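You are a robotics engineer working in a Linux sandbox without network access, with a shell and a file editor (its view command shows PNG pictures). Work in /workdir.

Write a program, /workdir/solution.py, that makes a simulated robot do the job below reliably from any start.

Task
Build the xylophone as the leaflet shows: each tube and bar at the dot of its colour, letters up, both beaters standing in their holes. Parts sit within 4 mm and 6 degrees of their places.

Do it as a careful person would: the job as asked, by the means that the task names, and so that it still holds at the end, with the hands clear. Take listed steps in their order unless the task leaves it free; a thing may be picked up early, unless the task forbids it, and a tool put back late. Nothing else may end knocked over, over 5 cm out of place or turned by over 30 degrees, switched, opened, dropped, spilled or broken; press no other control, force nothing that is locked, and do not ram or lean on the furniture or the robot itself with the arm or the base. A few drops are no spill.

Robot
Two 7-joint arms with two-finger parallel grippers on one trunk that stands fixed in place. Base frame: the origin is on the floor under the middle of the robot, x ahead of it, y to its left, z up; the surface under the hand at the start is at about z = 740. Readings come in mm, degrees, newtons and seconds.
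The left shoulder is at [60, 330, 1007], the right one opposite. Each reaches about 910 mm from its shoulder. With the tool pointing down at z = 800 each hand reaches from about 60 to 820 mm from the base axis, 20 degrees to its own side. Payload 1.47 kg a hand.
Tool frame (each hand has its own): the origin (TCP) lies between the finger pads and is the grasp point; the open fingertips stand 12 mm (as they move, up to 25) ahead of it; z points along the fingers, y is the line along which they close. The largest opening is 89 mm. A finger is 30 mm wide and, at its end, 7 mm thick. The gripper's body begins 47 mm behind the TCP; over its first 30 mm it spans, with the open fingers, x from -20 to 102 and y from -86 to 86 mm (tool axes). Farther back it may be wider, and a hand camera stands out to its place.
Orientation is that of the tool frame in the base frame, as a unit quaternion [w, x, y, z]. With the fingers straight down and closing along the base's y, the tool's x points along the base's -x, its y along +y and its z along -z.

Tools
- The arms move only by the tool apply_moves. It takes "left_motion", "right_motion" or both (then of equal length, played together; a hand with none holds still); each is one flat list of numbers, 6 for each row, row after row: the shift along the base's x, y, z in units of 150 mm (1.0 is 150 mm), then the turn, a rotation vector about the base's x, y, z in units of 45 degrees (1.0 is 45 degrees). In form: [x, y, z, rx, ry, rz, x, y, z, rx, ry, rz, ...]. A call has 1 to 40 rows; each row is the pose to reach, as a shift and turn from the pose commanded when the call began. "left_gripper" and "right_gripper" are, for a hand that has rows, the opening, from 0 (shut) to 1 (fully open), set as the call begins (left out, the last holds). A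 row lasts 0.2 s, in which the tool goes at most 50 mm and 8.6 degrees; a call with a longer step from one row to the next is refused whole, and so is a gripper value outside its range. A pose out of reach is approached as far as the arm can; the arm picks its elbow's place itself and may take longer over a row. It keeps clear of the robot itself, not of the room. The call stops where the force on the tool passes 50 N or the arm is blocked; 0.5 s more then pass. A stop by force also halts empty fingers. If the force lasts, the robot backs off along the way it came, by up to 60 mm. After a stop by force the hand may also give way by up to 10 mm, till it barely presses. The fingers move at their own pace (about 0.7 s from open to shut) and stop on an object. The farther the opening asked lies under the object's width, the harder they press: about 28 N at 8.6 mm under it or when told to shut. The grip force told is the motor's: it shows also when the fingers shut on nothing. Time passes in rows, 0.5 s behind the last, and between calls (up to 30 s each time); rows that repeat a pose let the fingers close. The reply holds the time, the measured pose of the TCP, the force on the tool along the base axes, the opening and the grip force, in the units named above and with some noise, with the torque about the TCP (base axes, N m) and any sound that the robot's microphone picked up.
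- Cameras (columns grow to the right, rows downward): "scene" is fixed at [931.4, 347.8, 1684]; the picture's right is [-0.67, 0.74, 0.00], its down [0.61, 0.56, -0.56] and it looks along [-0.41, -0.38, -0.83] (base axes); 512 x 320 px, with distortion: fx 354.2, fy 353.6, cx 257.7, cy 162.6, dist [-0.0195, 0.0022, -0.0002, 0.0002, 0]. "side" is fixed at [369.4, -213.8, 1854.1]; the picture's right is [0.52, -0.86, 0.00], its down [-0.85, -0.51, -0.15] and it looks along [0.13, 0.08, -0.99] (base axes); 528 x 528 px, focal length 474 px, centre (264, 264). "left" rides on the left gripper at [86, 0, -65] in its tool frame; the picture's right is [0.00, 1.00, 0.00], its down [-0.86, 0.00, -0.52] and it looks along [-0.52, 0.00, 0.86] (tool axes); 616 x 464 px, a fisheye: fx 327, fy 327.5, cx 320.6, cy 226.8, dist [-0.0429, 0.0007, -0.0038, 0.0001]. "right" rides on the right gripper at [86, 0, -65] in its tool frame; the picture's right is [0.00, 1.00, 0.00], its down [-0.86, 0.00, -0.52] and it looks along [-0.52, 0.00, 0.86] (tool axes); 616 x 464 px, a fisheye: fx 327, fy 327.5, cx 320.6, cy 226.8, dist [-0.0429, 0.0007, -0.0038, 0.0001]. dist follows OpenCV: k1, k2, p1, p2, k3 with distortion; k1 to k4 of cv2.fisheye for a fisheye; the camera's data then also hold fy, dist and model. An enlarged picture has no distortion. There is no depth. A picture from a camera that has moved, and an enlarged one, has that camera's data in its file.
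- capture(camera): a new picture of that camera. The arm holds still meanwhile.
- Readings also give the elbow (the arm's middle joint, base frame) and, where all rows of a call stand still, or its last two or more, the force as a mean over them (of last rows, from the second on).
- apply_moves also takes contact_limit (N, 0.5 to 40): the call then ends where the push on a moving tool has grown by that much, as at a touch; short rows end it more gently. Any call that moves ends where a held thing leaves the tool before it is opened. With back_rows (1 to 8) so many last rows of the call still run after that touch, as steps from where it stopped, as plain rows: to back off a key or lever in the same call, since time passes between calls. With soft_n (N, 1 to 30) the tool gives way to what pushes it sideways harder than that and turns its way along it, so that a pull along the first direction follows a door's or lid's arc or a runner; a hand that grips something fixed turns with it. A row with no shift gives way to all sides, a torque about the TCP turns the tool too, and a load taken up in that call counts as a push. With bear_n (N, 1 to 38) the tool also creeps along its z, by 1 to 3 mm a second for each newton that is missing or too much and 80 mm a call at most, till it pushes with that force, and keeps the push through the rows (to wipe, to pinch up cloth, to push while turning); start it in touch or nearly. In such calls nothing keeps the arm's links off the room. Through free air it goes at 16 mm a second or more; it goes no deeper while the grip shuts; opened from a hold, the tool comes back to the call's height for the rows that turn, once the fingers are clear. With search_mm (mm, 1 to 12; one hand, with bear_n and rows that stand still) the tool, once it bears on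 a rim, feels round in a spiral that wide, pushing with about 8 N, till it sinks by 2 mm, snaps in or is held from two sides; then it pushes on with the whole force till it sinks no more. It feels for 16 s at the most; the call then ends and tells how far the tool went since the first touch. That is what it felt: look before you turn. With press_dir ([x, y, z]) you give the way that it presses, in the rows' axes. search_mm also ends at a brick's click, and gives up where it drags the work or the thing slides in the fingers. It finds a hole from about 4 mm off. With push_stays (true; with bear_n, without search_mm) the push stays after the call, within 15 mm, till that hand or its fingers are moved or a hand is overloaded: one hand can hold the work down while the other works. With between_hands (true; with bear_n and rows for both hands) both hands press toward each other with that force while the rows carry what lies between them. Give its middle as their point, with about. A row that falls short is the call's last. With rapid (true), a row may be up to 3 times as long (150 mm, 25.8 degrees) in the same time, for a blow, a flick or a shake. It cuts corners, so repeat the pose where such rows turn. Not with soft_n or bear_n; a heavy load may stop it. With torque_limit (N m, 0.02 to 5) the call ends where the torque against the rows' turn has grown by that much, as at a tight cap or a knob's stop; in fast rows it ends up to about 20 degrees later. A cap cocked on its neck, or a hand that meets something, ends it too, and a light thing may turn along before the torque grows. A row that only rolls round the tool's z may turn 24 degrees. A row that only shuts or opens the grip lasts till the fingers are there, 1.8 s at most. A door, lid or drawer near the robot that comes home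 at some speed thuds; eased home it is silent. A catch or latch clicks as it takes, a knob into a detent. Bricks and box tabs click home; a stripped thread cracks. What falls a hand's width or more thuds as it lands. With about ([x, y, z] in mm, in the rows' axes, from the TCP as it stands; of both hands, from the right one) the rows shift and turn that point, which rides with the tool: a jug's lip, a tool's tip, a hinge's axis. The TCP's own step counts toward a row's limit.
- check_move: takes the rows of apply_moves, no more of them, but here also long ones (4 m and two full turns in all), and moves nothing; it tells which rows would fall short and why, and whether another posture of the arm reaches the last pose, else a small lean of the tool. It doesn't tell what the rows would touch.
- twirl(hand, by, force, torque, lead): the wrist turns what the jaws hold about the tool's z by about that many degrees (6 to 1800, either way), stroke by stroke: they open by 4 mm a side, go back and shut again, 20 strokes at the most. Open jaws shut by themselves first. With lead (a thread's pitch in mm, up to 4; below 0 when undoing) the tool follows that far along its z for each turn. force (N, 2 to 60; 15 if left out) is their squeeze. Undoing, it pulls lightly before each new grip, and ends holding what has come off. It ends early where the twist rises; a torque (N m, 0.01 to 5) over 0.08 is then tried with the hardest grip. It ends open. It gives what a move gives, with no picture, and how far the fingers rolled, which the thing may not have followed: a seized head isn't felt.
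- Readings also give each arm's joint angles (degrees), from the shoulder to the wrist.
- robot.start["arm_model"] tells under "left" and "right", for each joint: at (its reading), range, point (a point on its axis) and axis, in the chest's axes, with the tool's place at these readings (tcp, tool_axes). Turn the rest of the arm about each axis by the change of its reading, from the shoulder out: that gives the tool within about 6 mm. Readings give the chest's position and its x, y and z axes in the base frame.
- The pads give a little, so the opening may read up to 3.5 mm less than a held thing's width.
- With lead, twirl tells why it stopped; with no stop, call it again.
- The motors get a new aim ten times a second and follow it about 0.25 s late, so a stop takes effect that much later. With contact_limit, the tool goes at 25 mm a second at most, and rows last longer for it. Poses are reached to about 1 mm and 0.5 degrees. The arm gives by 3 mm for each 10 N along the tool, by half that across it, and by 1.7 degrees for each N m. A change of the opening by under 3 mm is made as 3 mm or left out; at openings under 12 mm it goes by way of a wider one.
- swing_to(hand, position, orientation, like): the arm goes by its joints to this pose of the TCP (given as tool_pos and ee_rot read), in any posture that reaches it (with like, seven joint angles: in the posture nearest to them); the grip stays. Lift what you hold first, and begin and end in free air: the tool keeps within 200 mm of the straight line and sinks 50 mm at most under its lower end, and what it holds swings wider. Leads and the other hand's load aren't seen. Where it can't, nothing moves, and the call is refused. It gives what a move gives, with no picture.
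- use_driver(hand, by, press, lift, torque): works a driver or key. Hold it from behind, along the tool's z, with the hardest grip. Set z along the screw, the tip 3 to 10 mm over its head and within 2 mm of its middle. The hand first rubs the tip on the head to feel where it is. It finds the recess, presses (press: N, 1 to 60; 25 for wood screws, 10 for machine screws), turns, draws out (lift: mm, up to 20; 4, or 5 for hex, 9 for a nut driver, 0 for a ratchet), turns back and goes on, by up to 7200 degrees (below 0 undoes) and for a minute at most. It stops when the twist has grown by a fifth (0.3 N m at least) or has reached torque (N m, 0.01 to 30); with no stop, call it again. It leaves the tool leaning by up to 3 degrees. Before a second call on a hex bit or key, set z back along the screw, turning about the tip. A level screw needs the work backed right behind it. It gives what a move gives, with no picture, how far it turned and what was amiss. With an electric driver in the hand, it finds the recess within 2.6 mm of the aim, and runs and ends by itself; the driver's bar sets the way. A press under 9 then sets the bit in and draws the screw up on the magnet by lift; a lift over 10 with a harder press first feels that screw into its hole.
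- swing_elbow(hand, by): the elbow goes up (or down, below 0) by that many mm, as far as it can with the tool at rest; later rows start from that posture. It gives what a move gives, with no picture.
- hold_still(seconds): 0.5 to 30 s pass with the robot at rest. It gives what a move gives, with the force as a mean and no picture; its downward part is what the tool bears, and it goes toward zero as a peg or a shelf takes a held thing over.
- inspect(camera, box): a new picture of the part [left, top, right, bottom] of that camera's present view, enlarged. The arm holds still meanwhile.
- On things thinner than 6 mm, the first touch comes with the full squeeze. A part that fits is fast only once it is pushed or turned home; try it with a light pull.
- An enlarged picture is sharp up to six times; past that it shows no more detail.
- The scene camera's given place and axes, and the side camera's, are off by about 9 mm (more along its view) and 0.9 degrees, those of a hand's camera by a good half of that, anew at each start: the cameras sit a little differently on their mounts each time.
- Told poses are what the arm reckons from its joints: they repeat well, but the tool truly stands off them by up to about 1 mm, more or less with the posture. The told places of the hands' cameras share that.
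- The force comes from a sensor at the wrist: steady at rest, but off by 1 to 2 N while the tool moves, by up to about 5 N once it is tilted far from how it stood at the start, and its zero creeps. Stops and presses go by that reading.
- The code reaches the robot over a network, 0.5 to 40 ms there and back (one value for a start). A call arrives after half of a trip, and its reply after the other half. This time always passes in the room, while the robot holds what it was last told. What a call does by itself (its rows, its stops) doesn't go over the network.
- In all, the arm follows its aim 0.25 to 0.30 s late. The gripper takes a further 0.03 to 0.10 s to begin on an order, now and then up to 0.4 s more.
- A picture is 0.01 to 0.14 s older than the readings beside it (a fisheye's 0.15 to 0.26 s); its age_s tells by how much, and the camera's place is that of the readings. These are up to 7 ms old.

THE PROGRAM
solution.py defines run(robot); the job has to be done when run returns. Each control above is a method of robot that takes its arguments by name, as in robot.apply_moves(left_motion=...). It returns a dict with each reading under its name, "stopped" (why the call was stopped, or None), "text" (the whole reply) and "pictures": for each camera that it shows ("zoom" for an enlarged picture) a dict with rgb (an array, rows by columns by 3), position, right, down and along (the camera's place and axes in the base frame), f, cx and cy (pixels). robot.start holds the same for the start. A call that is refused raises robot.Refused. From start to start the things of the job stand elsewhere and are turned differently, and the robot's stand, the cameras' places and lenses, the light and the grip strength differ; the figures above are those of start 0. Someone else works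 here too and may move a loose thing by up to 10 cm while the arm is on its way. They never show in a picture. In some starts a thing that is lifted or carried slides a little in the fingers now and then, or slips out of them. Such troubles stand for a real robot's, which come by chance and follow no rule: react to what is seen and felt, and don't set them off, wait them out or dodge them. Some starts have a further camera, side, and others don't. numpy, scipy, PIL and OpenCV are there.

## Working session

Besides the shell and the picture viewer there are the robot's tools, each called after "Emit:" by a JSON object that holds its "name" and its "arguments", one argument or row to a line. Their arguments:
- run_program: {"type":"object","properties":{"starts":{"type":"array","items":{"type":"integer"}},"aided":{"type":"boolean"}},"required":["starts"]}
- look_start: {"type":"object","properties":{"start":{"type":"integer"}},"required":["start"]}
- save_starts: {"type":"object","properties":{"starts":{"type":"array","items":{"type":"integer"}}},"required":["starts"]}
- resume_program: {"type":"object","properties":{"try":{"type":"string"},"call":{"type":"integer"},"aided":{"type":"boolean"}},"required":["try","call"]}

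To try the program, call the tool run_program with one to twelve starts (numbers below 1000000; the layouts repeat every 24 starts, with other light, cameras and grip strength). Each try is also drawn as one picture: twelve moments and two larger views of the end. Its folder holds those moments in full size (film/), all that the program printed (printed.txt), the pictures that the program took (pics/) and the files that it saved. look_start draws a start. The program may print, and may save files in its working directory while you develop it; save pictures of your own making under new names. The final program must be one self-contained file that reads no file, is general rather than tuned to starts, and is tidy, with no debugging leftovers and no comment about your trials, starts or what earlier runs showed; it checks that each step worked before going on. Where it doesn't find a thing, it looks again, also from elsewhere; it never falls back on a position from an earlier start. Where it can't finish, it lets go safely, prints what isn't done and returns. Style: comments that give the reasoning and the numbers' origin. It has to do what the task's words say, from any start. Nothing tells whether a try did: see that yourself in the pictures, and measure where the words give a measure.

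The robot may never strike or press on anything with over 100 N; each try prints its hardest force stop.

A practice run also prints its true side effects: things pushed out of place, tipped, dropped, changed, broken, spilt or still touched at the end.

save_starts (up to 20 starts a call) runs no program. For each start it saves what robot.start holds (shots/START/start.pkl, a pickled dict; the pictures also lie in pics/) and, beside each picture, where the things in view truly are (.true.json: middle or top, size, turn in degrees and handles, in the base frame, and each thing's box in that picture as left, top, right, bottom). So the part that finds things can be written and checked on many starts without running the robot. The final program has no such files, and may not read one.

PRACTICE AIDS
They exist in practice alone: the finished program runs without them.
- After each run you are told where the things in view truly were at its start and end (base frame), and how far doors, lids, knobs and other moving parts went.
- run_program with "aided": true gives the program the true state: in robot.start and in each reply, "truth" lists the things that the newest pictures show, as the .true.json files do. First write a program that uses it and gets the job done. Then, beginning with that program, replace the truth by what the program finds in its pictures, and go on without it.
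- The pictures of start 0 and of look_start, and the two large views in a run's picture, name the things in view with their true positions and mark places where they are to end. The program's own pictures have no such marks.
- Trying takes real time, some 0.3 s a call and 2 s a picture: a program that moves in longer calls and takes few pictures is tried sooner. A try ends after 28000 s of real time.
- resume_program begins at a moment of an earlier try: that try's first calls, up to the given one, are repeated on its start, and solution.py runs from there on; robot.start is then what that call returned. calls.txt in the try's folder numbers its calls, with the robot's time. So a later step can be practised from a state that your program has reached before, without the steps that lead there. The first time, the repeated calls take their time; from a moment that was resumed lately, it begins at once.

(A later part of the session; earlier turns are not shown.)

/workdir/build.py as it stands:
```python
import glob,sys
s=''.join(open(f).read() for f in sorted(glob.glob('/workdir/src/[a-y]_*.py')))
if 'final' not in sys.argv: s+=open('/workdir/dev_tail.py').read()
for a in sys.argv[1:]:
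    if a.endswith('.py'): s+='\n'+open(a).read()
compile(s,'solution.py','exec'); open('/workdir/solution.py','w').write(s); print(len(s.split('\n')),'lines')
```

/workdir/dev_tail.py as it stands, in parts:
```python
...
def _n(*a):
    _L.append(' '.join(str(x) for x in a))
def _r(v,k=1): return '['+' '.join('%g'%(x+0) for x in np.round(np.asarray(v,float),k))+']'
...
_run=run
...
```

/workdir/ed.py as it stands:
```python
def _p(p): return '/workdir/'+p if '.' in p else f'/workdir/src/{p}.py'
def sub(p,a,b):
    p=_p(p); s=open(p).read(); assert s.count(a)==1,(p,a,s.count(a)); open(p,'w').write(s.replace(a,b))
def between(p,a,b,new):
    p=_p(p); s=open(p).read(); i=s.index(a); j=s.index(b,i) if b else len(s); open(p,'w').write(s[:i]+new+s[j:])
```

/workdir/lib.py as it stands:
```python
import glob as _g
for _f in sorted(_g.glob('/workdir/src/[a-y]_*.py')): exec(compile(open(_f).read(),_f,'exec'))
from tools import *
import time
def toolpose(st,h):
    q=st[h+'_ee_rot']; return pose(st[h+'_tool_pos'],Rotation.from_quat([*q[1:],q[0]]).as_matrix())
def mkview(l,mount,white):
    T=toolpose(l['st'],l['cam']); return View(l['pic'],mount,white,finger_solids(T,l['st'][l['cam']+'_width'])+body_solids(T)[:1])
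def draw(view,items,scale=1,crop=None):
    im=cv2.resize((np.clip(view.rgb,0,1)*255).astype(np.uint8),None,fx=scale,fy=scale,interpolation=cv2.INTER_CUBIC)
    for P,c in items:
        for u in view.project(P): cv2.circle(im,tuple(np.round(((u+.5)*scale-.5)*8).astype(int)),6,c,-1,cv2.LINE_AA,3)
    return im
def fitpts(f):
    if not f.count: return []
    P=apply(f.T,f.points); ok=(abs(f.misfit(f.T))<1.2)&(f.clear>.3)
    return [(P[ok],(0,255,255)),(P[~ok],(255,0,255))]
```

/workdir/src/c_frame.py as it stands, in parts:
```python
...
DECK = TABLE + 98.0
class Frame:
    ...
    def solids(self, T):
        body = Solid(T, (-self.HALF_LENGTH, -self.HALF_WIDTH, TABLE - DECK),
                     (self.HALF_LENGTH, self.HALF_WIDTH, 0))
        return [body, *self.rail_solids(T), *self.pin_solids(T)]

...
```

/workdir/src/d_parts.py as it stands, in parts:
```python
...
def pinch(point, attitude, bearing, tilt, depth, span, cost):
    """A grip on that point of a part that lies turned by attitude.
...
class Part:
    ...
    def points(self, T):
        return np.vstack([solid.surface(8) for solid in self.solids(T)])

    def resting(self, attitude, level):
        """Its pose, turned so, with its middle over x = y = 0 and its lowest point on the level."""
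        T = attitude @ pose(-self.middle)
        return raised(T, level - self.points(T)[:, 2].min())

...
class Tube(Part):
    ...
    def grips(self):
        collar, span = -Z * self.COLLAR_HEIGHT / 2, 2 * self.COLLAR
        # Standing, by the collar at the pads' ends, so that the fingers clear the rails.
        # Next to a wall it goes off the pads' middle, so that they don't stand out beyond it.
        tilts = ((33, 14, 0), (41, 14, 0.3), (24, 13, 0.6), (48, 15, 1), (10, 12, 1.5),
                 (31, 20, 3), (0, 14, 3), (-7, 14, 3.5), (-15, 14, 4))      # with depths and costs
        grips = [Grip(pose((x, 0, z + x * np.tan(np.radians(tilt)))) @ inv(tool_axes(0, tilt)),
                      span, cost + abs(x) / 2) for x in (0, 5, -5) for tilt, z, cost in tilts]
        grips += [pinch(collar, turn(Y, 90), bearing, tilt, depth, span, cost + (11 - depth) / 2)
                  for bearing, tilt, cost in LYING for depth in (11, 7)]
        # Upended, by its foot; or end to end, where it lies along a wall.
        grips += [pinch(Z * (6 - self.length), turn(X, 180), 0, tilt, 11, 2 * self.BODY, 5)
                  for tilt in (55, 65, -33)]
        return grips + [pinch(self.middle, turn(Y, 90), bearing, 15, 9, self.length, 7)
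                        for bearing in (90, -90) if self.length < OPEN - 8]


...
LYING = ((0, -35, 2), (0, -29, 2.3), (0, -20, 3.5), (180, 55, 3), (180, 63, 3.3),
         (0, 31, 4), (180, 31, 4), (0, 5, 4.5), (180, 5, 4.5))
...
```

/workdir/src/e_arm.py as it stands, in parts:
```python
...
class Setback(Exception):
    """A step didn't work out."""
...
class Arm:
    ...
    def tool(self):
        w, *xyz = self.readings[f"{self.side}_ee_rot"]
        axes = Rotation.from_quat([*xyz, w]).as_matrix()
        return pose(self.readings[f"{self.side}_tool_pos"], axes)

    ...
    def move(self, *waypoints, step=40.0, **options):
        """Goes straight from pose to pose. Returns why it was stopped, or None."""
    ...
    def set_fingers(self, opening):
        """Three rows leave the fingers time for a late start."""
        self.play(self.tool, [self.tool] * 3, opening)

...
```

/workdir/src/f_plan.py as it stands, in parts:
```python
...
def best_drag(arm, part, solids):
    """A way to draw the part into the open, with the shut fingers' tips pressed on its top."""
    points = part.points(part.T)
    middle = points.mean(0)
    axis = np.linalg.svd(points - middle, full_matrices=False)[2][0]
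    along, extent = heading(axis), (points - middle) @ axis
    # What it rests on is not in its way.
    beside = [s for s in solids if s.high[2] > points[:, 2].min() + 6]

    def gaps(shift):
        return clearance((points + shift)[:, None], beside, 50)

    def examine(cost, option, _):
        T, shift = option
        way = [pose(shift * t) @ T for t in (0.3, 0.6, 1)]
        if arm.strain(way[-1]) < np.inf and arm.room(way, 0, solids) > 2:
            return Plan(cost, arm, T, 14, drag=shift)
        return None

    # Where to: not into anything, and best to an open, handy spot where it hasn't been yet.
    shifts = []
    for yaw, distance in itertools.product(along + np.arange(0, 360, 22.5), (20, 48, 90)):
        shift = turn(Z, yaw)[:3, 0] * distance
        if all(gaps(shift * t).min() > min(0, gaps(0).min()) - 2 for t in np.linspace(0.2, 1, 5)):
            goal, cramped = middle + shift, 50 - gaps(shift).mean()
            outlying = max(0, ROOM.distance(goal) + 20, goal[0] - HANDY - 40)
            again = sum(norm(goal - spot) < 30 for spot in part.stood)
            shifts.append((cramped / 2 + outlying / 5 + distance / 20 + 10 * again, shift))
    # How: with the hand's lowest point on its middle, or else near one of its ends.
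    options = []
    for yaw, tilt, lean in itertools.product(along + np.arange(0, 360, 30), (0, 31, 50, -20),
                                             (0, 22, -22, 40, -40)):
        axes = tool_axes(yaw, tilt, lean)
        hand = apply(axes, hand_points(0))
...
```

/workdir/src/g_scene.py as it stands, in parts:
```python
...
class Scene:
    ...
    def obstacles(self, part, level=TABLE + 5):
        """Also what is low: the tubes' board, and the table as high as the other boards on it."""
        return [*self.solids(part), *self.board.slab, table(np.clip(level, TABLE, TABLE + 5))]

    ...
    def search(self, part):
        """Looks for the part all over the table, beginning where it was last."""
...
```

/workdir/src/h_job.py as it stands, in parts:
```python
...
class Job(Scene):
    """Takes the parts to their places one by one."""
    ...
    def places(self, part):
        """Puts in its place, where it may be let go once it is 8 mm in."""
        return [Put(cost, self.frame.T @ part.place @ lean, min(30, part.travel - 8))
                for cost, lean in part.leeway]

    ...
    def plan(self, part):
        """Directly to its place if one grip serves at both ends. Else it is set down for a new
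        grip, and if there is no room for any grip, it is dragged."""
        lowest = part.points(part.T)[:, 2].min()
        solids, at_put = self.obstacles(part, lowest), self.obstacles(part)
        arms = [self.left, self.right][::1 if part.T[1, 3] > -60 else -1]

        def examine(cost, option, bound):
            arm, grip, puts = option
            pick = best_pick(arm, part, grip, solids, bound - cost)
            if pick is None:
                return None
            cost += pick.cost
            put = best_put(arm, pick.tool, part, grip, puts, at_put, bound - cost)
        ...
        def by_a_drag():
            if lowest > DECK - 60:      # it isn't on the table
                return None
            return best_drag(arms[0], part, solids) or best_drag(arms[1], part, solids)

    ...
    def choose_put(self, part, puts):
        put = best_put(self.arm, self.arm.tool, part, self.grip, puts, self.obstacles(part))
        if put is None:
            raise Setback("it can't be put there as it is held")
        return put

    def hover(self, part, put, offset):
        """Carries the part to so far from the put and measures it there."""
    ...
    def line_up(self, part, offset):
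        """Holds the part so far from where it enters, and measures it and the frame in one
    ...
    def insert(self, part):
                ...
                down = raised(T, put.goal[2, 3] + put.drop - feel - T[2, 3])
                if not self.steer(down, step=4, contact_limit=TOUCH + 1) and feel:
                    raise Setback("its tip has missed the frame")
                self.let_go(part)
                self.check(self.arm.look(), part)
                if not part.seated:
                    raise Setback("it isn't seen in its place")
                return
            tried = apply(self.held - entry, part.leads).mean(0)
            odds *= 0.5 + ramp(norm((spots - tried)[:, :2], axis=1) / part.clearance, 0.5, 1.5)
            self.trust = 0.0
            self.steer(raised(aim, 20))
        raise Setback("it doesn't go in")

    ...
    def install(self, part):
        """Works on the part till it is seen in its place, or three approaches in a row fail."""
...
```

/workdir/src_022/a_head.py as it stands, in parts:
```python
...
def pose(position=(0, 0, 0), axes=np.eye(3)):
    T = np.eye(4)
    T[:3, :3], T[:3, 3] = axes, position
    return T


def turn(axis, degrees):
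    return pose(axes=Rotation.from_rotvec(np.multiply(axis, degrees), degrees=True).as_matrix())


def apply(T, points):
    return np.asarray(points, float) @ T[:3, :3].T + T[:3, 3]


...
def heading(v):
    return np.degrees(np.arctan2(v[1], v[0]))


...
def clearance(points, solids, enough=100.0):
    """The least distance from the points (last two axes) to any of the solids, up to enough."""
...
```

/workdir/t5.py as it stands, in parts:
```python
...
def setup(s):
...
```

```bash
cd /workdir && export OMP_NUM_THREADS=1; python3 - <<'E'
from ed import *
sub('h_job','tried = apply(self.held - entry, part.leads).mean(0)','tried = (apply(self.held, part.leads) - apply(entry, part.leads)).mean(0)')
E
cat t10.py; (timeout 400 python3 t10.py 1 t 200 > /tmp/t10a.txt &  timeout 400 python3 t10.py 2 m 200 > /tmp/t10b.txt; wait); tail -25 /tmp/t10a.txt; tail -15 /tmp/t10b.txt
```

```text
# kinematic multi-step test: random falls, hugging walls half of the time
from t5 import *
import collections
def plot(J,p,txt):
    im=np.full((300,500,3),40,np.uint8)
    def px(P): return np.stack([250-P[:,1]*.5,(900-P[:,0])*.5],1).astype(int)
    for s in J.solids(p)+J.board.slab: cv2.polylines(im,[cv2.convexHull(px(s.surface(10)))],True,(200,200,200))
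    for s in p.solids(p.T): cv2.polylines(im,[cv2.convexHull(px(s.surface(10)))],True,(255,80,0))
    cv2.putText(im,txt,(4,14),0,.45,(255,255,0)); return im
def settle(p,T):
    c=apply(T,p.middle)
    if isinstance(p,Bar):
        A=np.eye(4) if T[2,2]>0 else turn(Y,180); yaw=heading(T[:3,1])-90
    else:
        A=np.eye(4) if T[2,2]>.95 else p.attitudes[1]; yaw=heading(T[:3,2])
    return pose((*c[:2],0))@turn(Z,yaw)@p.resting(A,TABLE)
def onboard(J,p,T):
    return raised(T,15) if J.board.slab[0].distance(np.r_[p.points(T).mean(0)[:2],745])<0 else T
def case(seed,kinds):
    rng=np.random.default_rng(seed)
    s=int(rng.integers(24)); J=setup(s); k={'t':rng.integers(0,6),'b':rng.integers(6,12),'m':rng.integers(12,14)}[kinds[rng.integers(len(kinds))]]
    for p in J.parts[:k]: p.T=J.frame.T@p.place; p.seated=True
    p=J.parts[k]; T0=p.T
    if T0 is None: return None
    hug=rng.random()<.5; wall=rng.random()<.5 or 5<k<12
    A=(p.attitudes[1] if rng.random()<.9 or k>11 else p.attitudes[2]) if p not in J.bars else [np.eye(4),np.eye(4),turn(Y,90),turn(Y,180)][rng.integers(4)]
    for _ in range(5000):
        xy=T0[:3,3]+(J.frame.T[:3,3]-T0[:3,3])*rng.uniform(0,1)+rng.normal(0,50,3)
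        p.T=pose((*xy[:2],0))@turn(Z,rng.uniform(0,360))@p.resting(A,TABLE)
        p.T=onboard(J,p,p.T); P=p.points(p.T)
        if clearance(P,J.solids(p)+J.board.slab)>-.1 and P[:,0].min()>430 and P[:,0].max()<830 and (not hug or np.mean(np.sort((J.solids()[0] if wall else J.board.slab[0]).distance(P))[:len(P)//3])<14): return s,J,p
if __name__=='__main__':
  ims=[]; res=[]; t0=time.time(); seed=int(sys.argv[1])
  while time.time()-t0<float(sys.argv[3]) and len(ims)<9:
    seed+=1; c=case(seed,sys.argv[2])
    if not c: continue
    s,J,p=c; seq=''; t1=time.time()
    for _ in range(7):
        keep=p.T
        try: pl=J.plan(p)
        except Setback: seq+='!'; p.T=keep; break
        if pl.grip and not pl.stands: seq+='P'; break
        if pl.grip:
            seq+='S'; T0=p.T; p.T=None; arm=pl.arm; arm.readings[arm.side+'_tool_pos']=pl.tool[:3,3]; arm.readings[arm.side+'_ee_rot']=kin.R2q(pl.tool[:3,:3])
            put=best_put(arm,pl.tool,p,pl.grip,pl.stands,J.obstacles(p)); p.T=onboard(J,p,settle(p,put.goal)) if put else T0; p.stood.append(apply(p.T,p.middle)); seq+='' if put else '?'
        else: seq+='D'; p.stood.append(apply(p.T,p.middle)); p.T=pose(pl.drag)@p.T
    res.append(seq)
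    if seq[-1]!='P' or len(seq)>4: ims.append(plot(J,p,f'{seed} {p.name} {seq} z{p.T[2,2]:.1f}')); print(seed,p.name,seq,round(time.time()-t1),flush=True)
  print(collections.Counter(res))
  if ims: sheet(ims,3,'a'+sys.argv[2])
33 yellow tube DDDDDDS 13
61 yellow tube DDDDDDD 8
Counter({'P': 36, 'SP': 29, 'DSP': 12, 'DP': 6, 'SSP': 4, 'DSSP': 2, 'SSSP': 1, 'DDDDDDS': 1, 'DDDDDDD': 1, 'DSDP': 1})
9 beater 1 DDDDDDD 10
52 beater 2 DSSSP 7
55 beater 2 DSSSP 6
59 beater 2 DDDDDDD 15
61 beater 2 DDDSP 7
67 beater 1 DDDDSP 11
89 beater 2 DDDDSP 7
92 beater 1 DDDSSP 8
Counter({'P': 34, 'SP': 30, 'DP': 6, 'SSP': 5, 'DSP': 4, 'DDDDDDD': 2, 'SSSP': 2, 'DSSSP': 2, 'DDDDSP': 2, 'DSSP': 1, 'DDDSP': 1, 'DDDSSP': 1, 'DDSP': 1})
```

```bash
cd /workdir && export OMP_NUM_THREADS=1; cat > t35.py <<'E'
# tubes lying on the deck: is there a plan?
from t5 import *
import collections
rng=np.random.default_rng(int(sys.argv[1])); t0=time.time(); res=[]
while time.time()-t0<float(sys.argv[2]):
    s=int(rng.integers(24)); J=setup(s); k=int(rng.integers(6))
    for p in J.parts[:k]: p.T=J.frame.T@p.place; p.seated=True
    p=J.parts[k]; hug=rng.random()<.6
    for _ in range(3000):
        x,y,yaw=rng.uniform(-140,150),rng.uniform(-35,35),rng.uniform(0,360)
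        p.T=J.frame.T@pose((x,y,0))@turn(Z,yaw)@p.resting(p.attitudes[1],0.3); P=p.points(p.T)
        c=clearance(P,J.solids(p)[1:])
        if c>0 and (not hug or (c<1.5 and abs(np.sin(np.radians(yaw)))<.2)): break
    else: continue
    T=p.T
    try: pl=J.plan(p); r='S' if pl.stands else 'P' if pl.grip else 'D'
    except Setback: r='!'; print(s,p.name,round(x),round(y),round(yaw),round(heading(J.frame.T[:3,0])),J.frame.T[:2,3].round(),flush=True)
    res.append((hug,r))
print(collections.Counter(res))
E
(timeout 400 python3 t35.py 1 150 > /tmp/t10a.txt &  timeout 400 python3 t35.py 2 150 > /tmp/t10b.txt; wait); tail -25 /tmp/t10a.txt; tail -25 /tmp/t10b.txt; grep -h "^ SPOT.*tube" runs/0{1[3-9],2}*/log.txt | awk '$5>0.7' | awk '{print $3,$4,$5,$6,$7,$8,$12}' | awk '{z=$6; gsub(/]/,"",z); if (z>820) print}' | head -40
```

```text
9 blue tube 69 -1 126 -110 [630.  -1.]
0 orange tube -105 -30 183 172 [599. -98.]
19 green tube -130 -30 185 -13 [666.  -5.]
18 purple tube -138 -31 182 -86 [614.  30.]
12 yellow tube 6 -3 226 -169 [646. -81.]
22 orange tube -12 -19 172 -87 [ 539. -102.]
11 blue tube 48 17 3 15 [658.  48.]
23 orange tube -4 -1 139 -180 [670. -29.]
1 blue tube 42 -1 353 17 [607.  10.]
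8 green tube -130 -31 180 -85 [475.  -4.]
14 blue tube 114 19 189 -7 [660.  38.]
1 green tube 8 -22 177 17 [607.  10.]
23 green tube 16 -20 174 -180 [670. -29.]
10 blue tube 50 -19 185 -92 [653. -35.]
14 red tube -77 -28 181 -7 [660.  38.]
22 yellow tube -1 -20 175 -87 [ 539. -102.]
22 red tube -41 23 174 -87 [ 539. -102.]
2 blue tube -132 31 351 16 [654. -23.]
11 yellow tube -7 -2 241 15 [658.  48.]
8 purple tube 86 0 190 -85 [475.  -4.]
21 purple tube -100 -29 180 75 [571. -19.]
15 yellow tube -43 -11 350 155 [639. -58.]
20 orange tube -71 11 9 81 [ 580. -123.]
10 red tube 8 -14 354 -92 [653. -35.]
Counter({(True, 'S'): 31, (False, 'P'): 30, (True, '!'): 27, (False, 'S'): 21, (True, 'P'): 12, (False, '!'): 11})
6 yellow tube -25 -5 220 -69 [674. -23.]
6 red tube 105 -2 163 -69 [674. -23.]
2 yellow tube 132 -18 174 16 [654. -23.]
8 green tube 0 -12 354 -85 [475.  -4.]
0 blue tube -135 -32 4 172 [599. -98.]
16 orange tube -86 26 182 -166 [548.   5.]
16 orange tube -82 2 63 -166 [548.   5.]
23 green tube 78 -18 9 -180 [670. -29.]
8 red tube -70 25 174 -85 [475.  -4.]
10 blue tube 68 3 217 -92 [653. -35.]
14 red tube -18 19 187 -7 [660.  38.]
23 red tube -50 -26 6 -180 [670. -29.]
12 red tube 72 -4 159 -169 [646. -81.]
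9 red tube 114 -14 185 -110 [630.  -1.]
10 red tube 120 14 225 -92 [653. -35.]
1 green tube 0 12 180 17 [607.  10.]
23 yellow tube 48 0 275 -180 [670. -29.]
16 green tube -87 -28 4 -166 [548.   5.]
9 blue tube -130 30 177 -110 [630.  -1.]
23 red tube 23 16 187 -180 [670. -29.]
22 purple tube 87 -8 181 -87 [ 539. -102.]
8 green tube 74 15 187 -85 [475.  -4.]
23 orange tube 54 18 349 -180 [670. -29.]
13 red tube 48 -18 10 -180 [679.  25.]
Counter({(True, 'S'): 42, (True, '!'): 34, (False, 'P'): 23, (False, 'S'): 15, (False, '!'): 15, (True, 'P'): 8})
yellow tube 0.74 [475 -301 842] 
yellow tube 0.77 [474 -337 834] 
yellow tube 0.8 [470 -337 834] 
yellow tube 0.74 [467 -339 833] 
yellow tube 0.74 [467 -322 838] 
yellow tube 0.81 [474 -337 834] 
yellow tube 0.74 [467 -335 834] 
yellow tube 0.78 [467 -334 836] 
yellow tube 0.73 [467 -333 839] 
yellow tube 0.75 [467 -334 839] 
yellow tube 0.78 [467 -334 835] 
yellow tube 0.8 [467 -332 833] 
yellow tube 0.73 [467 -333 847] 
yellow tube 0.73 [469 -320 838] 
yellow tube 0.72 [467 -320 835] 
yellow tube 0.73 [467 -321 838] 
yellow tube 0.73 [467 -317 829] 
yellow tube 0.72 [467 -331 842] 
yellow tube 0.71 [467 -337 831] 
yellow tube 0.75 [475 -300 841] 
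yellow tube 0.78 [526 -337 847] 
orange tube 0.71 [685 339 835] tilt0/0
orange tube 0.82 [781 121 849] tilt126/0
red tube 0.93 [705 429 831] 
orange tube 0.85 [601 -28 857] tilt88/87
orange tube 0.87 [601 -30 856] tilt86/87
orange tube 0.82 [601 -30 856] tilt86/87
```

```bash
cd /workdir && cat > t36.py <<'E'
import glob,re,collections
for d in sorted(glob.glob('runs/0*')):
    try: L=open(d+'/log.txt').read().split('\n')
    except: continue
    name=None; tp=None
    for i,l in enumerate(L):
        if l.startswith('INSTALL'): name=' '.join(l.split()[1:3])
        if l.startswith(' PICK'): tp=i
        if l.startswith('  #') and 'left the tool' in l and tp and not any('INJECT' in x for x in L[i:i+5]):
            n=sum(x.startswith('  #') for x in L[tp:i])
            pos=re.search(r'\[([-\d., ]+)\] F',l)[1]
            nxt=next((x for x in L[i:] if x.startswith((' close',' SPOT')) and '[' in x),'')
            print(d[5:],name,n,[round(float(x)) for x in pos.split(',')],'->',re.search(r'[\d.]+ \[[-\d ]+\]',nxt)[0] if nxt else None)
E
python3 t36.py | awk '{print}' | tail -75
```

```text
012_start1 purple bar 3 [694, -337, 811] -> 1.0 [697 -330 766]
014_start6 purple bar 4 [701, -205, 904] -> 1.0 [721 -206 743]
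016_start30 orange tube 4 [513, 145, 890] -> 0.97 [592 172 754]
016_start35 purple bar 4 [652, 172, 938] -> None
016_start45 yellow tube 3 [631, 242, 855] -> 0.74 [671 253 801]
016_start47 yellow tube 4 [571, 74, 929] -> 0.87 [491 132 741]
017_start37 green tube 3 [642, 194, 898] -> 0.96 [656 105 758]
017_start38 orange bar 1 [806, -151, 787] -> 0.95 [841 -157 761]
017_start38 orange bar 1 [802, -190, 780] -> 0.97 [824 -186 755]
017_start59 purple bar 2 [528, 220, 808] -> 1.0 [531 223 758]
018_start58 orange bar 2 [812, -348, 802] -> 0.87 [744 -162 901]
018_start62 yellow tube 3 [652, 140, 946] -> 0.85 [680 292 762]
018_start62 blue tube 2 [488, 459, 834] -> 0.64 [615 664 872]
018_start62 purple bar 3 [746, -206, 838] -> 0.97 [743 -230 765]
018_start71 red bar 2 [631, -364, 815] -> 0.97 [641 -358 765]
018_start71 orange bar 5 [728, 4, 945] -> 0.69 [534 220 886]
018_start71 yellow bar 2 [516, -356, 814] -> 1.0 [527 -350 767]
018_start71 green bar 3 [689, -268, 856] -> 1.0 [691 -291 763]
018_start71 blue bar 3 [588, -297, 844] -> 1.0 [573 -314 765]
019_start58 orange bar 1 [792, -375, 787] -> 0.92 [820 -374 759]
019_start58 orange bar 6 [621, 105, 1001] -> 0.86 [444 243 833]
019_start62 purple tube 2 [562, 226, 824] -> 0.9 [565 232 787]
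019_start71 green tube 2 [512, 337, 840] -> 0.87 [517 329 799]
020_start78 blue tube 3 [573, 298, 868] -> 0.98 [565 325 796]
020_start82 orange bar 2 [814, -378, 801] -> 0.94 [802 -364 758]
020_start82 orange bar 2 [800, -372, 799] -> 0.94 [795 -363 758]
020_start83 red tube 2 [700, 422, 873] -> 0.93 [705 429 831]
021_start29 orange tube 2 [510, 286, 864] -> 0.83 [528 542 755]
021_start29 orange tube 4 [496, 14, 990] -> 0.85 [601 -28 857]
021_start29 yellow tube 2 [662, 181, 851] -> 0.96 [751 161 758]
021_start29 green tube 15 [585, 394, 859] -> 1.0 [594 348 803]
021_start29 yellow bar 3 [554, -3, 985] -> 0.94 [566 -10 885]
021_start29 yellow bar 3 [554, -4, 989] -> 0.97 [516 -11 878]
021_start33 blue tube 3 [647, 452, 820] -> 0.64 [393 376 785]
021_start62 green bar 2 [688, -228, 812] -> 0.97 [690 -236 765]
022_start101 blue bar 3 [552, -226, 858] -> 0.99 [529 -230 763]
022_start101 blue bar 2 [527, -235, 810] -> 1.0 [527 -231 763]
022_start103 yellow bar 3 [525, -220, 880] -> 0.99 [472 -226 750]
```

```bash
cd /workdir && export OMP_NUM_THREADS=1; python3 - <<'E'
from ed import *
sub('h_job','''            if lowest > DECK - 60:      # it isn't on the table
                return None
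''','')
sub('h_job','''        lowest = part.points(part.T)[:, 2].min()
        solids, at_put = self.obstacles(part, lowest), self.obstacles(part)
''','''        solids = self.obstacles(part, part.points(part.T)[:, 2].min())
        at_put = self.obstacles(part)
''')
sub('f_plan','''    middle = points.mean(0)
''','''    middle, lowest = points.mean(0), points[:, 2].min()
''')
sub('f_plan','''s.high[2] > points[:, 2].min() + 6]''','''s.high[2] > lowest + 6]''')
between('f_plan','''    # Where to: not into''','''            outlying = ''','''    # Where to: not into anything or off the deck, and best to an open, handy spot that is new.
    shifts, tight = [], np.clip(gaps(0).min(), -8, 0) - 2
    for yaw, distance in itertools.product(along + np.arange(0, 360, 22.5), (20, 48, 90)):
        shift = turn(Z, yaw)[:3, 0] * distance
        goal, cramped = middle + shift, 50 - gaps(shift).mean()
        borne = clearance(np.array([[*goal[:2], lowest - 50]]), solids) < -10
        if borne and all(gaps(shift * t).min() > tight for t in np.linspace(0.2, 1, 5)):
''')
sub('d_parts','''        # Upended, by its foot; or end to end, where it lies along a wall.
        grips += [pinch(Z * (6 - self.length), turn(X, 180), 0, tilt, 11, 2 * self.BODY, 5)
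                  for tilt in (55, 65, -33)]
''','''        # By its foot, upended or with the collar in a corner; or end to end, along a wall.
        foot, width = Z * (6 - self.length), 2 * self.BODY
        grips += [pinch(foot, turn(X, 180), 0, tilt, 11, width, 5) for tilt in (55, 65, -33)]
        grips += [pinch(foot - Z * up, turn(Y, 90), bearing, tilt, 7, width, cost + 3)
                  for bearing, tilt, cost in LYING[5:] for up in (-8, 0)]
''')
E
sed -i 's/foot - Z \* up, turn(Y, 90), bearing, tilt, 7, width, cost + 3)/foot + Z * up, turn(Y, 90), bearing, tilt, 7, width, cost + 3)/; s/for up in (-8, 0)\]/for up in (8, 0)]/' src/d_parts.py
python3 - <<'E'
s=open('/workdir/t35.py').read()
s=s.replace("""    try: pl=J.plan(p); r='S' if pl.stands else 'P' if pl.grip else 'D'
    except Setback: r='!'; print""","""    r=''
    try:
        while len(r)<6 and r[-1:] in 'D':
            pl=J.plan(p); r+='S' if pl.stands else 'P' if pl.grip else 'D'
            if r[-1]=='D': p.stood+=[apply(p.T,p.middle)+pl.drag*t for t in (0,1)]; p.T=pose(pl.drag)@p.T
    except Setback: r+='!'; print""")
open('/workdir/t35.py','w').write(s)
E
(timeout 400 python3 t35.py 1 200 > /tmp/t10a.txt &  timeout 400 python3 t35.py 2 200 > /tmp/t10b.txt; wait); tail -12 /tmp/t10a.txt; tail -12 /tmp/t10b.txt
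```

```text
Counter({(True, 'S'): 32, (False, 'P'): 28, (False, 'S'): 25, (True, 'P'): 10, (True, 'DP'): 10, (True, 'DS'): 6, (False, 'DS'): 2, (False, 'DP'): 1, (True, 'DDS'): 1, (True, 'DDDDDS'): 1, (False, 'DDDDDD'): 1})
16 green tube -87 -28 4 -166 [548.   5.]
Counter({(True, 'S'): 46, (False, 'P'): 23, (False, 'S'): 22, (True, 'DP'): 13, (True, 'P'): 7, (True, 'DS'): 5, (False, 'DP'): 3, (False, 'DS'): 3, (False, 'DDDS'): 1, (True, 'DDDP'): 1, (True, '!'): 1})
```

```bash
cd /workdir && cat > x2.py <<'E'
def DEV(robot):
    rng=np.random.default_rng(int(abs(robot.start['left_tool_pos'][0])*10)); line_up=Job.line_up; done=set()
    def lu(s,part,offset):
        if part in s.tubes and part.name not in done and rng.random()<0.5:
            done.add(part.name)
            put=s.choose_put(part,s.places(part))
            s.hover(part,put,s.frame.T[:3,:3]@(Z*(part.travel+rng.uniform(35,60))+[rng.uniform(10,40),rng.uniform(-30,30),0]))
            s.arm.move(pose((rng.normal(0,20),rng.normal(0,20),0))@s.arm.tool@turn(Y,rng.normal(0,8)),opening=s.arm.width+10,step=12); s.arm.set_fingers(0)
            _n('INJECT at',_r(s.arm.tool[:3,3],0)); raise Setback('injected drop')
        return line_up(s,part,offset)
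    Job.line_up=lu; install=Job.install
    def ins(s,part):
        if part not in s.tubes: raise Setback('tubes only')
        install(s,part)
    Job.install=ins
    _run(robot)
E
python3 build.py x2.py
```

```text
2176 lines
```

Emit:
{"name": "run_program", "arguments": {
  "starts": [96,97,99,102,104,113],
  "aided": true
}}

```text
start 96: the program ran to its end; ended at 472 s after 267 calls; force stops 0; side effects: none; picture: runs/023_start96/film.png
truly, at the start (base frame, mm): xylophone frame middle [599.0, -98.0, 810.0], turned 172.0 degrees; red resonator middle [635.0, 275.0, 788.0], turned -90.0 degrees; red bar middle [564.0, -357.0, 760.0], turned 176.0 degrees; orange resonator middle [513.0, 97.0, 778.0], turned 161.0 degrees; orange bar middle [745.0, -377.0, 760.0], turned -180.0 degrees; yellow resonator middle [635.0, 195.0, 779.0], turned -90.0 degrees; yellow bar middle [455.0, -379.0, 760.0], turned -180.0 degrees; green resonator middle [588.0, 329.0, 769.0], turned -123.0 degrees; green bar middle [629.0, -378.0, 760.0], turned -180.0 degrees; blue resonator middle [495.0, 275.0, 771.0], turned -90.0 degrees; blue bar middle [513.0, -379.0, 760.0], turned -180.0 degrees; purple resonator middle [647.0, 112.0, 761.0], turned -58.0 degrees; purple bar middle [687.0, -377.0, 760.0], turned -180.0 degrees; xylophone beater middle [707.0, 276.0, 838.0], turned -90.0 degrees; xylophone beater middle [705.0, 195.0, 838.0], turned -90.0 degrees; recorder middle joint middle [467.0, 505.0, 760.0], turned -90.0 degrees
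truly, at the end (base frame, mm): xylophone frame middle [599.0, -98.0, 810.0], turned 172.0 degrees; red resonator middle [736.0, -116.0, 809.0], turned -93.0 degrees; red bar middle [564.0, -357.0, 760.0], turned 176.0 degrees; orange resonator middle [690.0, -111.0, 814.0], turned 143.0 degrees; orange bar middle [745.0, -377.0, 760.0], turned -180.0 degrees; yellow resonator middle [645.0, -104.0, 818.0], turned -128.0 degrees; yellow bar middle [455.0, -379.0, 760.0], turned -180.0 degrees; green resonator middle [599.0, -98.0, 823.0], turned 172.0 degrees; green bar middle [629.0, -378.0, 760.0], turned -180.0 degrees; blue resonator middle [554.0, -91.0, 826.0], turned -129.0 degrees; blue bar middle [513.0, -379.0, 760.0], turned -180.0 degrees; purple resonator middle [508.0, -86.0, 830.0], turned -110.0 degrees; purple bar middle [687.0, -377.0, 760.0], turned -180.0 degrees; xylophone beater middle [707.0, 276.0, 838.0], turned -90.0 degrees; xylophone beater middle [705.0, 195.0, 837.0], turned -90.0 degrees; recorder middle joint middle [467.0, 505.0, 760.0], turned -90.0 degrees
red tube: injected drop
green tube: injected drop
purple tube: injected drop
tubes only
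Not in place: red bar, orange bar, yellow bar, green bar, blue bar, purple bar, beater 1, beater 2

start 97: the program ran to its end; ended at 530 s after 299 calls; force stops 0; side effects: none; picture: runs/023_start97/film.png
truly, at the start (base frame, mm): xylophone frame middle [607.0, 10.0, 810.0], turned 17.0 degrees; red resonator middle [635.0, 325.0, 788.0], turned -90.0 degrees; red bar middle [581.0, -330.0, 760.0], turned -180.0 degrees; orange resonator middle [495.0, 245.0, 783.0], turned -90.0 degrees; orange bar middle [786.0, -350.0, 758.0], turned 21.0 degrees; yellow resonator middle [614.0, 178.0, 774.0], turned -179.0 degrees; yellow bar middle [465.0, -330.0, 760.0], turned -180.0 degrees; green resonator middle [446.0, 193.0, 769.0], turned 45.0 degrees; green bar middle [639.0, -330.0, 760.0], turned -180.0 degrees; blue resonator middle [445.0, 379.0, 766.0], turned 26.0 degrees; blue bar middle [523.0, -330.0, 760.0], turned -180.0 degrees; purple resonator middle [560.0, 184.0, 761.0], turned -13.0 degrees; purple bar middle [697.0, -330.0, 760.0], turned -180.0 degrees; xylophone beater middle [705.0, 325.0, 837.0], turned -90.0 degrees; xylophone beater middle [705.0, 245.0, 837.0], turned -90.0 degrees; tube board middle [595.0, 285.0, 762.0], turned -90.0 degrees
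truly, at the end (base frame, mm): xylophone frame middle [607.0, 10.0, 810.0], turned 17.0 degrees; red resonator middle [475.0, -30.0, 809.0], turned -119.0 degrees; red bar middle [581.0, -330.0, 760.0], turned -180.0 degrees; orange resonator middle [519.0, -17.0, 814.0], turned 161.0 degrees; orange bar middle [786.0, -350.0, 758.0], turned 21.0 degrees; yellow resonator middle [562.0, -3.0, 818.0], turned 137.0 degrees; yellow bar middle [465.0, -330.0, 760.0], turned -180.0 degrees; green resonator middle [607.0, 9.0, 823.0], turned 39.0 degrees; green bar middle [639.0, -330.0, 760.0], turned -180.0 degrees; blue resonator middle [651.0, 23.0, 826.0], turned -14.0 degrees; blue bar middle [523.0, -330.0, 760.0], turned -180.0 degrees; purple resonator middle [695.0, 36.0, 830.0], turned -172.0 degrees; purple bar middle [697.0, -330.0, 760.0], turned -180.0 degrees; xylophone beater middle [705.0, 325.0, 837.0], turned -90.0 degrees; xylophone beater middle [705.0, 245.0, 837.0], turned -90.0 degrees; recorder foot joint middle [529.0, 480.0, 762.0], turned -90.0 degrees
red tube: injected drop
orange tube: injected drop
yellow tube: injected drop
green tube: injected drop
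purple tube: injected drop
tubes only
Not in place: red bar, orange bar, yellow bar, green bar, blue bar, purple bar, beater 1, beater 2

start 99: the program ran to its end; ended at 1827 s after 619 calls; force stops 0; side effects: none; picture: runs/023_start99/film.png
truly, at the start (base frame, mm): xylophone frame middle [604.0, -9.0, 810.0], turned 32.0 degrees; red resonator middle [635.0, 325.0, 788.0], turned -90.0 degrees; red bar middle [572.0, -327.0, 760.0], turned 178.0 degrees; orange resonator middle [498.0, 188.0, 778.0], turned 134.0 degrees; orange bar middle [758.0, -268.0, 757.0], turned 166.0 degrees; yellow resonator middle [620.0, 179.0, 774.0], turned 104.0 degrees; yellow bar middle [456.0, -323.0, 760.0], turned 178.0 degrees; green resonator middle [565.0, 325.0, 774.0], turned -90.0 degrees; green bar middle [630.0, -329.0, 760.0], turned 178.0 degrees; blue resonator middle [495.0, 325.0, 771.0], turned -90.0 degrees; blue bar middle [514.0, -325.0, 760.0], turned 178.0 degrees; purple resonator middle [565.0, 245.0, 766.0], turned -90.0 degrees; purple bar middle [683.0, -293.0, 759.0], turned -176.0 degrees; xylophone beater middle [705.0, 325.0, 838.0], turned -90.0 degrees; xylophone beater middle [705.0, 245.0, 837.0], turned -90.0 degrees; recorder head joint middle [530.0, 597.0, 763.0], turned -90.0 degrees
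truly, at the end (base frame, mm): xylophone frame middle [604.0, -9.0, 810.0], turned 32.0 degrees; red resonator middle [487.0, -82.0, 809.0], turned -135.0 degrees; red bar middle [572.0, -327.0, 760.0], turned 178.0 degrees; orange resonator middle [526.0, -57.0, 814.0], turned 106.0 degrees; orange bar middle [758.0, -268.0, 757.0], turned 166.0 degrees; yellow resonator middle [592.0, -22.0, 851.0], turned 109.0 degrees; yellow bar middle [456.0, -323.0, 760.0], turned 178.0 degrees; green resonator middle [565.0, 325.0, 774.0], turned -90.0 degrees; green bar middle [630.0, -329.0, 760.0], turned 178.0 degrees; blue resonator middle [495.0, 325.0, 771.0], turned -90.0 degrees; blue bar middle [514.0, -325.0, 760.0], turned 178.0 degrees; purple resonator middle [565.0, 245.0, 766.0], turned -90.0 degrees; purple bar middle [683.0, -293.0, 759.0], turned -176.0 degrees; xylophone beater middle [705.0, 325.0, 837.0], turned -90.0 degrees; xylophone beater middle [705.0, 245.0, 837.0], turned -90.0 degrees; tube board middle [595.0, 285.0, 762.0], turned -90.0 degrees
red tube: injected drop
yellow tube: injected drop
yellow tube: the left arm was stopped: stopped in row 5 (left hand): the held thing left the tool
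yellow tube: the right arm was stopped: stopped in row 5 (right hand): the held thing left the tool
yellow tube: it couldn't be seen clearly
^
  File "solution.py", line 1381, in go
    stopped = self.arm.move(*waypoints, **options)
  File "solution.py", line 1171, in move
    stopped = self.play(path[i], path[i + 1:i + 23], **options)
  File "solution.py", line 1161, in play
    return self.call("apply_moves", **options)
           ~~~~~~~~~^^^^^^^^^^^^^^^^^^^^^^^^^^
  File "solution.py", line 2090, in g
    if after: after(self,r,*a,**k)
              ~~~~~^^^^^^^^^^^^^^^
  File "solution.py", line 2096, in _call
    if _calls[0]>CAP[0] or _time.process_time()>CAP[1]: raise RuntimeError('development cap')
                                                        ^^^^^^^^^^^^^^^^^^^^^^^^^^^^^^^^^^^^^
RuntimeError: development cap

start 102: the program ran to its end; ended at 450 s after 265 calls; force stops 0; side effects: none; picture: runs/023_start102/film.png
truly, at the start (base frame, mm): xylophone frame middle [674.0, -23.0, 810.0], turned -69.0 degrees; red resonator middle [635.0, 325.0, 788.0], turned -90.0 degrees; red bar middle [581.0, -330.0, 760.0], turned 180.0 degrees; orange resonator middle [493.0, 150.0, 778.0], turned 168.0 degrees; orange bar middle [755.0, -330.0, 760.0], turned 180.0 degrees; yellow resonator middle [635.0, 245.0, 779.0], turned -90.0 degrees; yellow bar middle [469.0, -280.0, 758.0], turned 4.0 degrees; green resonator middle [565.0, 325.0, 774.0], turned -90.0 degrees; green bar middle [639.0, -330.0, 760.0], turned 180.0 degrees; blue resonator middle [548.0, 381.0, 766.0], turned -9.0 degrees; blue bar middle [523.0, -330.0, 760.0], turned 180.0 degrees; purple resonator middle [565.0, 245.0, 766.0], turned -90.0 degrees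; purple bar middle [697.0, -330.0, 760.0], turned 180.0 degrees; xylophone beater middle [707.0, 326.0, 838.0], turned -90.0 degrees; xylophone beater middle [705.0, 244.0, 838.0], turned -90.0 degrees; tube board middle [595.0, 285.0, 762.0], turned -90.0 degrees
truly, at the end (base frame, mm): xylophone frame middle [674.0, -23.0, 810.0], turned -69.0 degrees; red resonator middle [624.0, 106.0, 809.0], turned -155.0 degrees; red bar middle [581.0, -330.0, 760.0], turned 180.0 degrees; orange resonator middle [640.0, 63.0, 814.0], turned -147.0 degrees; orange bar middle [755.0, -330.0, 760.0], turned 180.0 degrees; yellow resonator middle [657.0, 21.0, 818.0], turned -100.0 degrees; yellow bar middle [469.0, -280.0, 758.0], turned 4.0 degrees; green resonator middle [674.0, -23.0, 823.0], turned -114.0 degrees; green bar middle [639.0, -330.0, 760.0], turned 180.0 degrees; blue resonator middle [691.0, -65.0, 826.0], turned -166.0 degrees; blue bar middle [523.0, -330.0, 760.0], turned 180.0 degrees; purple resonator middle [708.0, -108.0, 830.0], turned -130.0 degrees; purple bar middle [697.0, -330.0, 760.0], turned 180.0 degrees; xylophone beater middle [707.0, 326.0, 838.0], turned -90.0 degrees; xylophone beater middle [705.0, 245.0, 837.0], turned -90.0 degrees; recorder foot joint middle [530.0, 480.0, 762.0], turned -90.0 degrees
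red tube: injected drop
orange tube: injected drop
blue tube: injected drop
tubes only
Not in place: red bar, orange bar, yellow bar, green bar, blue bar, purple bar, beater 1, beater 2

start 104: the program ran to its end; ended at 630 s after 336 calls; force stops 0; side effects: none; picture: runs/023_start104/film.png
truly, at the start (base frame, mm): xylophone frame middle [475.0, -4.0, 810.0], turned -85.0 degrees; red resonator middle [554.0, 330.0, 788.0], turned -89.0 degrees; red bar middle [545.0, -317.0, 760.0], turned 179.0 degrees; orange resonator middle [615.0, 179.0, 778.0], turned 78.0 degrees; orange bar middle [719.0, -319.0, 760.0], turned 179.0 degrees; yellow resonator middle [555.0, 250.0, 779.0], turned -89.0 degrees; yellow bar middle [430.0, -332.0, 760.0], turned -9.0 degrees; green resonator middle [484.0, 329.0, 774.0], turned -89.0 degrees; green bar middle [603.0, -317.0, 760.0], turned 179.0 degrees; blue resonator middle [414.0, 328.0, 771.0], turned -89.0 degrees; blue bar middle [487.0, -316.0, 760.0], turned 179.0 degrees; purple resonator middle [671.0, 166.0, 761.0], turned 85.0 degrees; purple bar middle [661.0, -318.0, 760.0], turned 179.0 degrees; xylophone beater middle [623.0, 331.0, 837.0], turned -89.0 degrees; xylophone beater middle [625.0, 251.0, 837.0], turned -89.0 degrees; bar board middle [574.0, -317.0, 746.0], turned -91.0 degrees
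truly, at the end (base frame, mm): xylophone frame middle [475.0, -4.0, 810.0], turned -85.0 degrees; red resonator middle [462.0, 134.0, 809.0], turned -96.0 degrees; red bar middle [545.0, -317.0, 760.0], turned 179.0 degrees; orange resonator middle [467.0, 88.0, 814.0], turned 45.0 degrees; orange bar middle [719.0, -319.0, 760.0], turned 179.0 degrees; yellow resonator middle [470.0, 42.0, 818.0], turned -24.0 degrees; yellow bar middle [430.0, -332.0, 760.0], turned -9.0 degrees; green resonator middle [475.0, -4.0, 823.0], turned -113.0 degrees; green bar middle [603.0, -317.0, 760.0], turned 179.0 degrees; blue resonator middle [478.0, -50.0, 826.0], turned -100.0 degrees; blue bar middle [487.0, -316.0, 760.0], turned 179.0 degrees; purple resonator middle [483.0, -95.0, 830.0], turned 64.0 degrees; purple bar middle [661.0, -318.0, 760.0], turned 179.0 degrees; xylophone beater middle [624.0, 331.0, 837.0], turned -89.0 degrees; xylophone beater middle [625.0, 251.0, 837.0], turned -89.0 degrees; recorder foot joint middle [480.0, 480.0, 762.0], turned -90.0 degrees
red tube: injected drop
orange tube: injected drop
yellow tube: injected drop
green tube: injected drop
blue tube: injected drop
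tubes only
Not in place: red bar, orange bar, yellow bar, green bar, blue bar, purple bar, beater 1, beater 2

start 113: the program ran to its end; ended at 581 s after 303 calls; force stops 0; side effects: none; picture: runs/023_start113/film.png
truly, at the start (base frame, mm): xylophone frame middle [556.0, -1.0, 810.0], turned 173.0 degrees; red resonator middle [585.0, 325.0, 788.0], turned -90.0 degrees; red bar middle [526.0, -270.0, 760.0], turned 168.0 degrees; orange resonator middle [465.0, 156.0, 778.0], turned -130.0 degrees; orange bar middle [715.0, -242.0, 757.0], turned -4.0 degrees; yellow resonator middle [558.0, 187.0, 774.0], turned -146.0 degrees; yellow bar middle [412.0, -246.0, 760.0], turned 168.0 degrees; green resonator middle [515.0, 325.0, 774.0], turned -90.0 degrees; green bar middle [583.0, -242.0, 759.0], turned 171.0 degrees; blue resonator middle [445.0, 325.0, 771.0], turned -90.0 degrees; blue bar middle [469.0, -258.0, 760.0], turned 168.0 degrees; purple resonator middle [515.0, 245.0, 766.0], turned -90.0 degrees; purple bar middle [639.0, -293.0, 760.0], turned 168.0 degrees; xylophone beater middle [655.0, 324.0, 838.0], turned -90.0 degrees; xylophone beater middle [655.0, 245.0, 837.0], turned -90.0 degrees; bar board middle [554.0, -276.0, 746.0], turned -102.0 degrees
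truly, at the end (base frame, mm): xylophone frame middle [556.0, -1.0, 810.0], turned 173.0 degrees; red resonator middle [693.0, -18.0, 809.0], turned -97.0 degrees; red bar middle [526.0, -270.0, 760.0], turned 168.0 degrees; orange resonator middle [646.0, -12.0, 814.0], turned -73.0 degrees; orange bar middle [715.0, -242.0, 757.0], turned -4.0 degrees; yellow resonator middle [602.0, -7.0, 818.0], turned 152.0 degrees; yellow bar middle [412.0, -246.0, 760.0], turned 168.0 degrees; green resonator middle [557.0, 0.0, 823.0], turned -84.0 degrees; green bar middle [583.0, -242.0, 759.0], turned 171.0 degrees; blue resonator middle [510.0, 5.0, 826.0], turned -95.0 degrees; blue bar middle [469.0, -258.0, 760.0], turned 168.0 degrees; purple resonator middle [465.0, 11.0, 830.0], turned -97.0 degrees; purple bar middle [639.0, -293.0, 760.0], turned 168.0 degrees; xylophone beater middle [655.0, 325.0, 837.0], turned -90.0 degrees; xylophone beater middle [655.0, 245.0, 837.0], turned -90.0 degrees; recorder foot joint middle [480.0, 480.0, 762.0], turned -90.0 degrees
orange tube: injected drop
yellow tube: injected drop
green tube: injected drop
blue tube: injected drop
tubes only
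Not in place: red bar, orange bar, yellow bar, green bar, blue bar, purple bar, beater 1, beater 2
```

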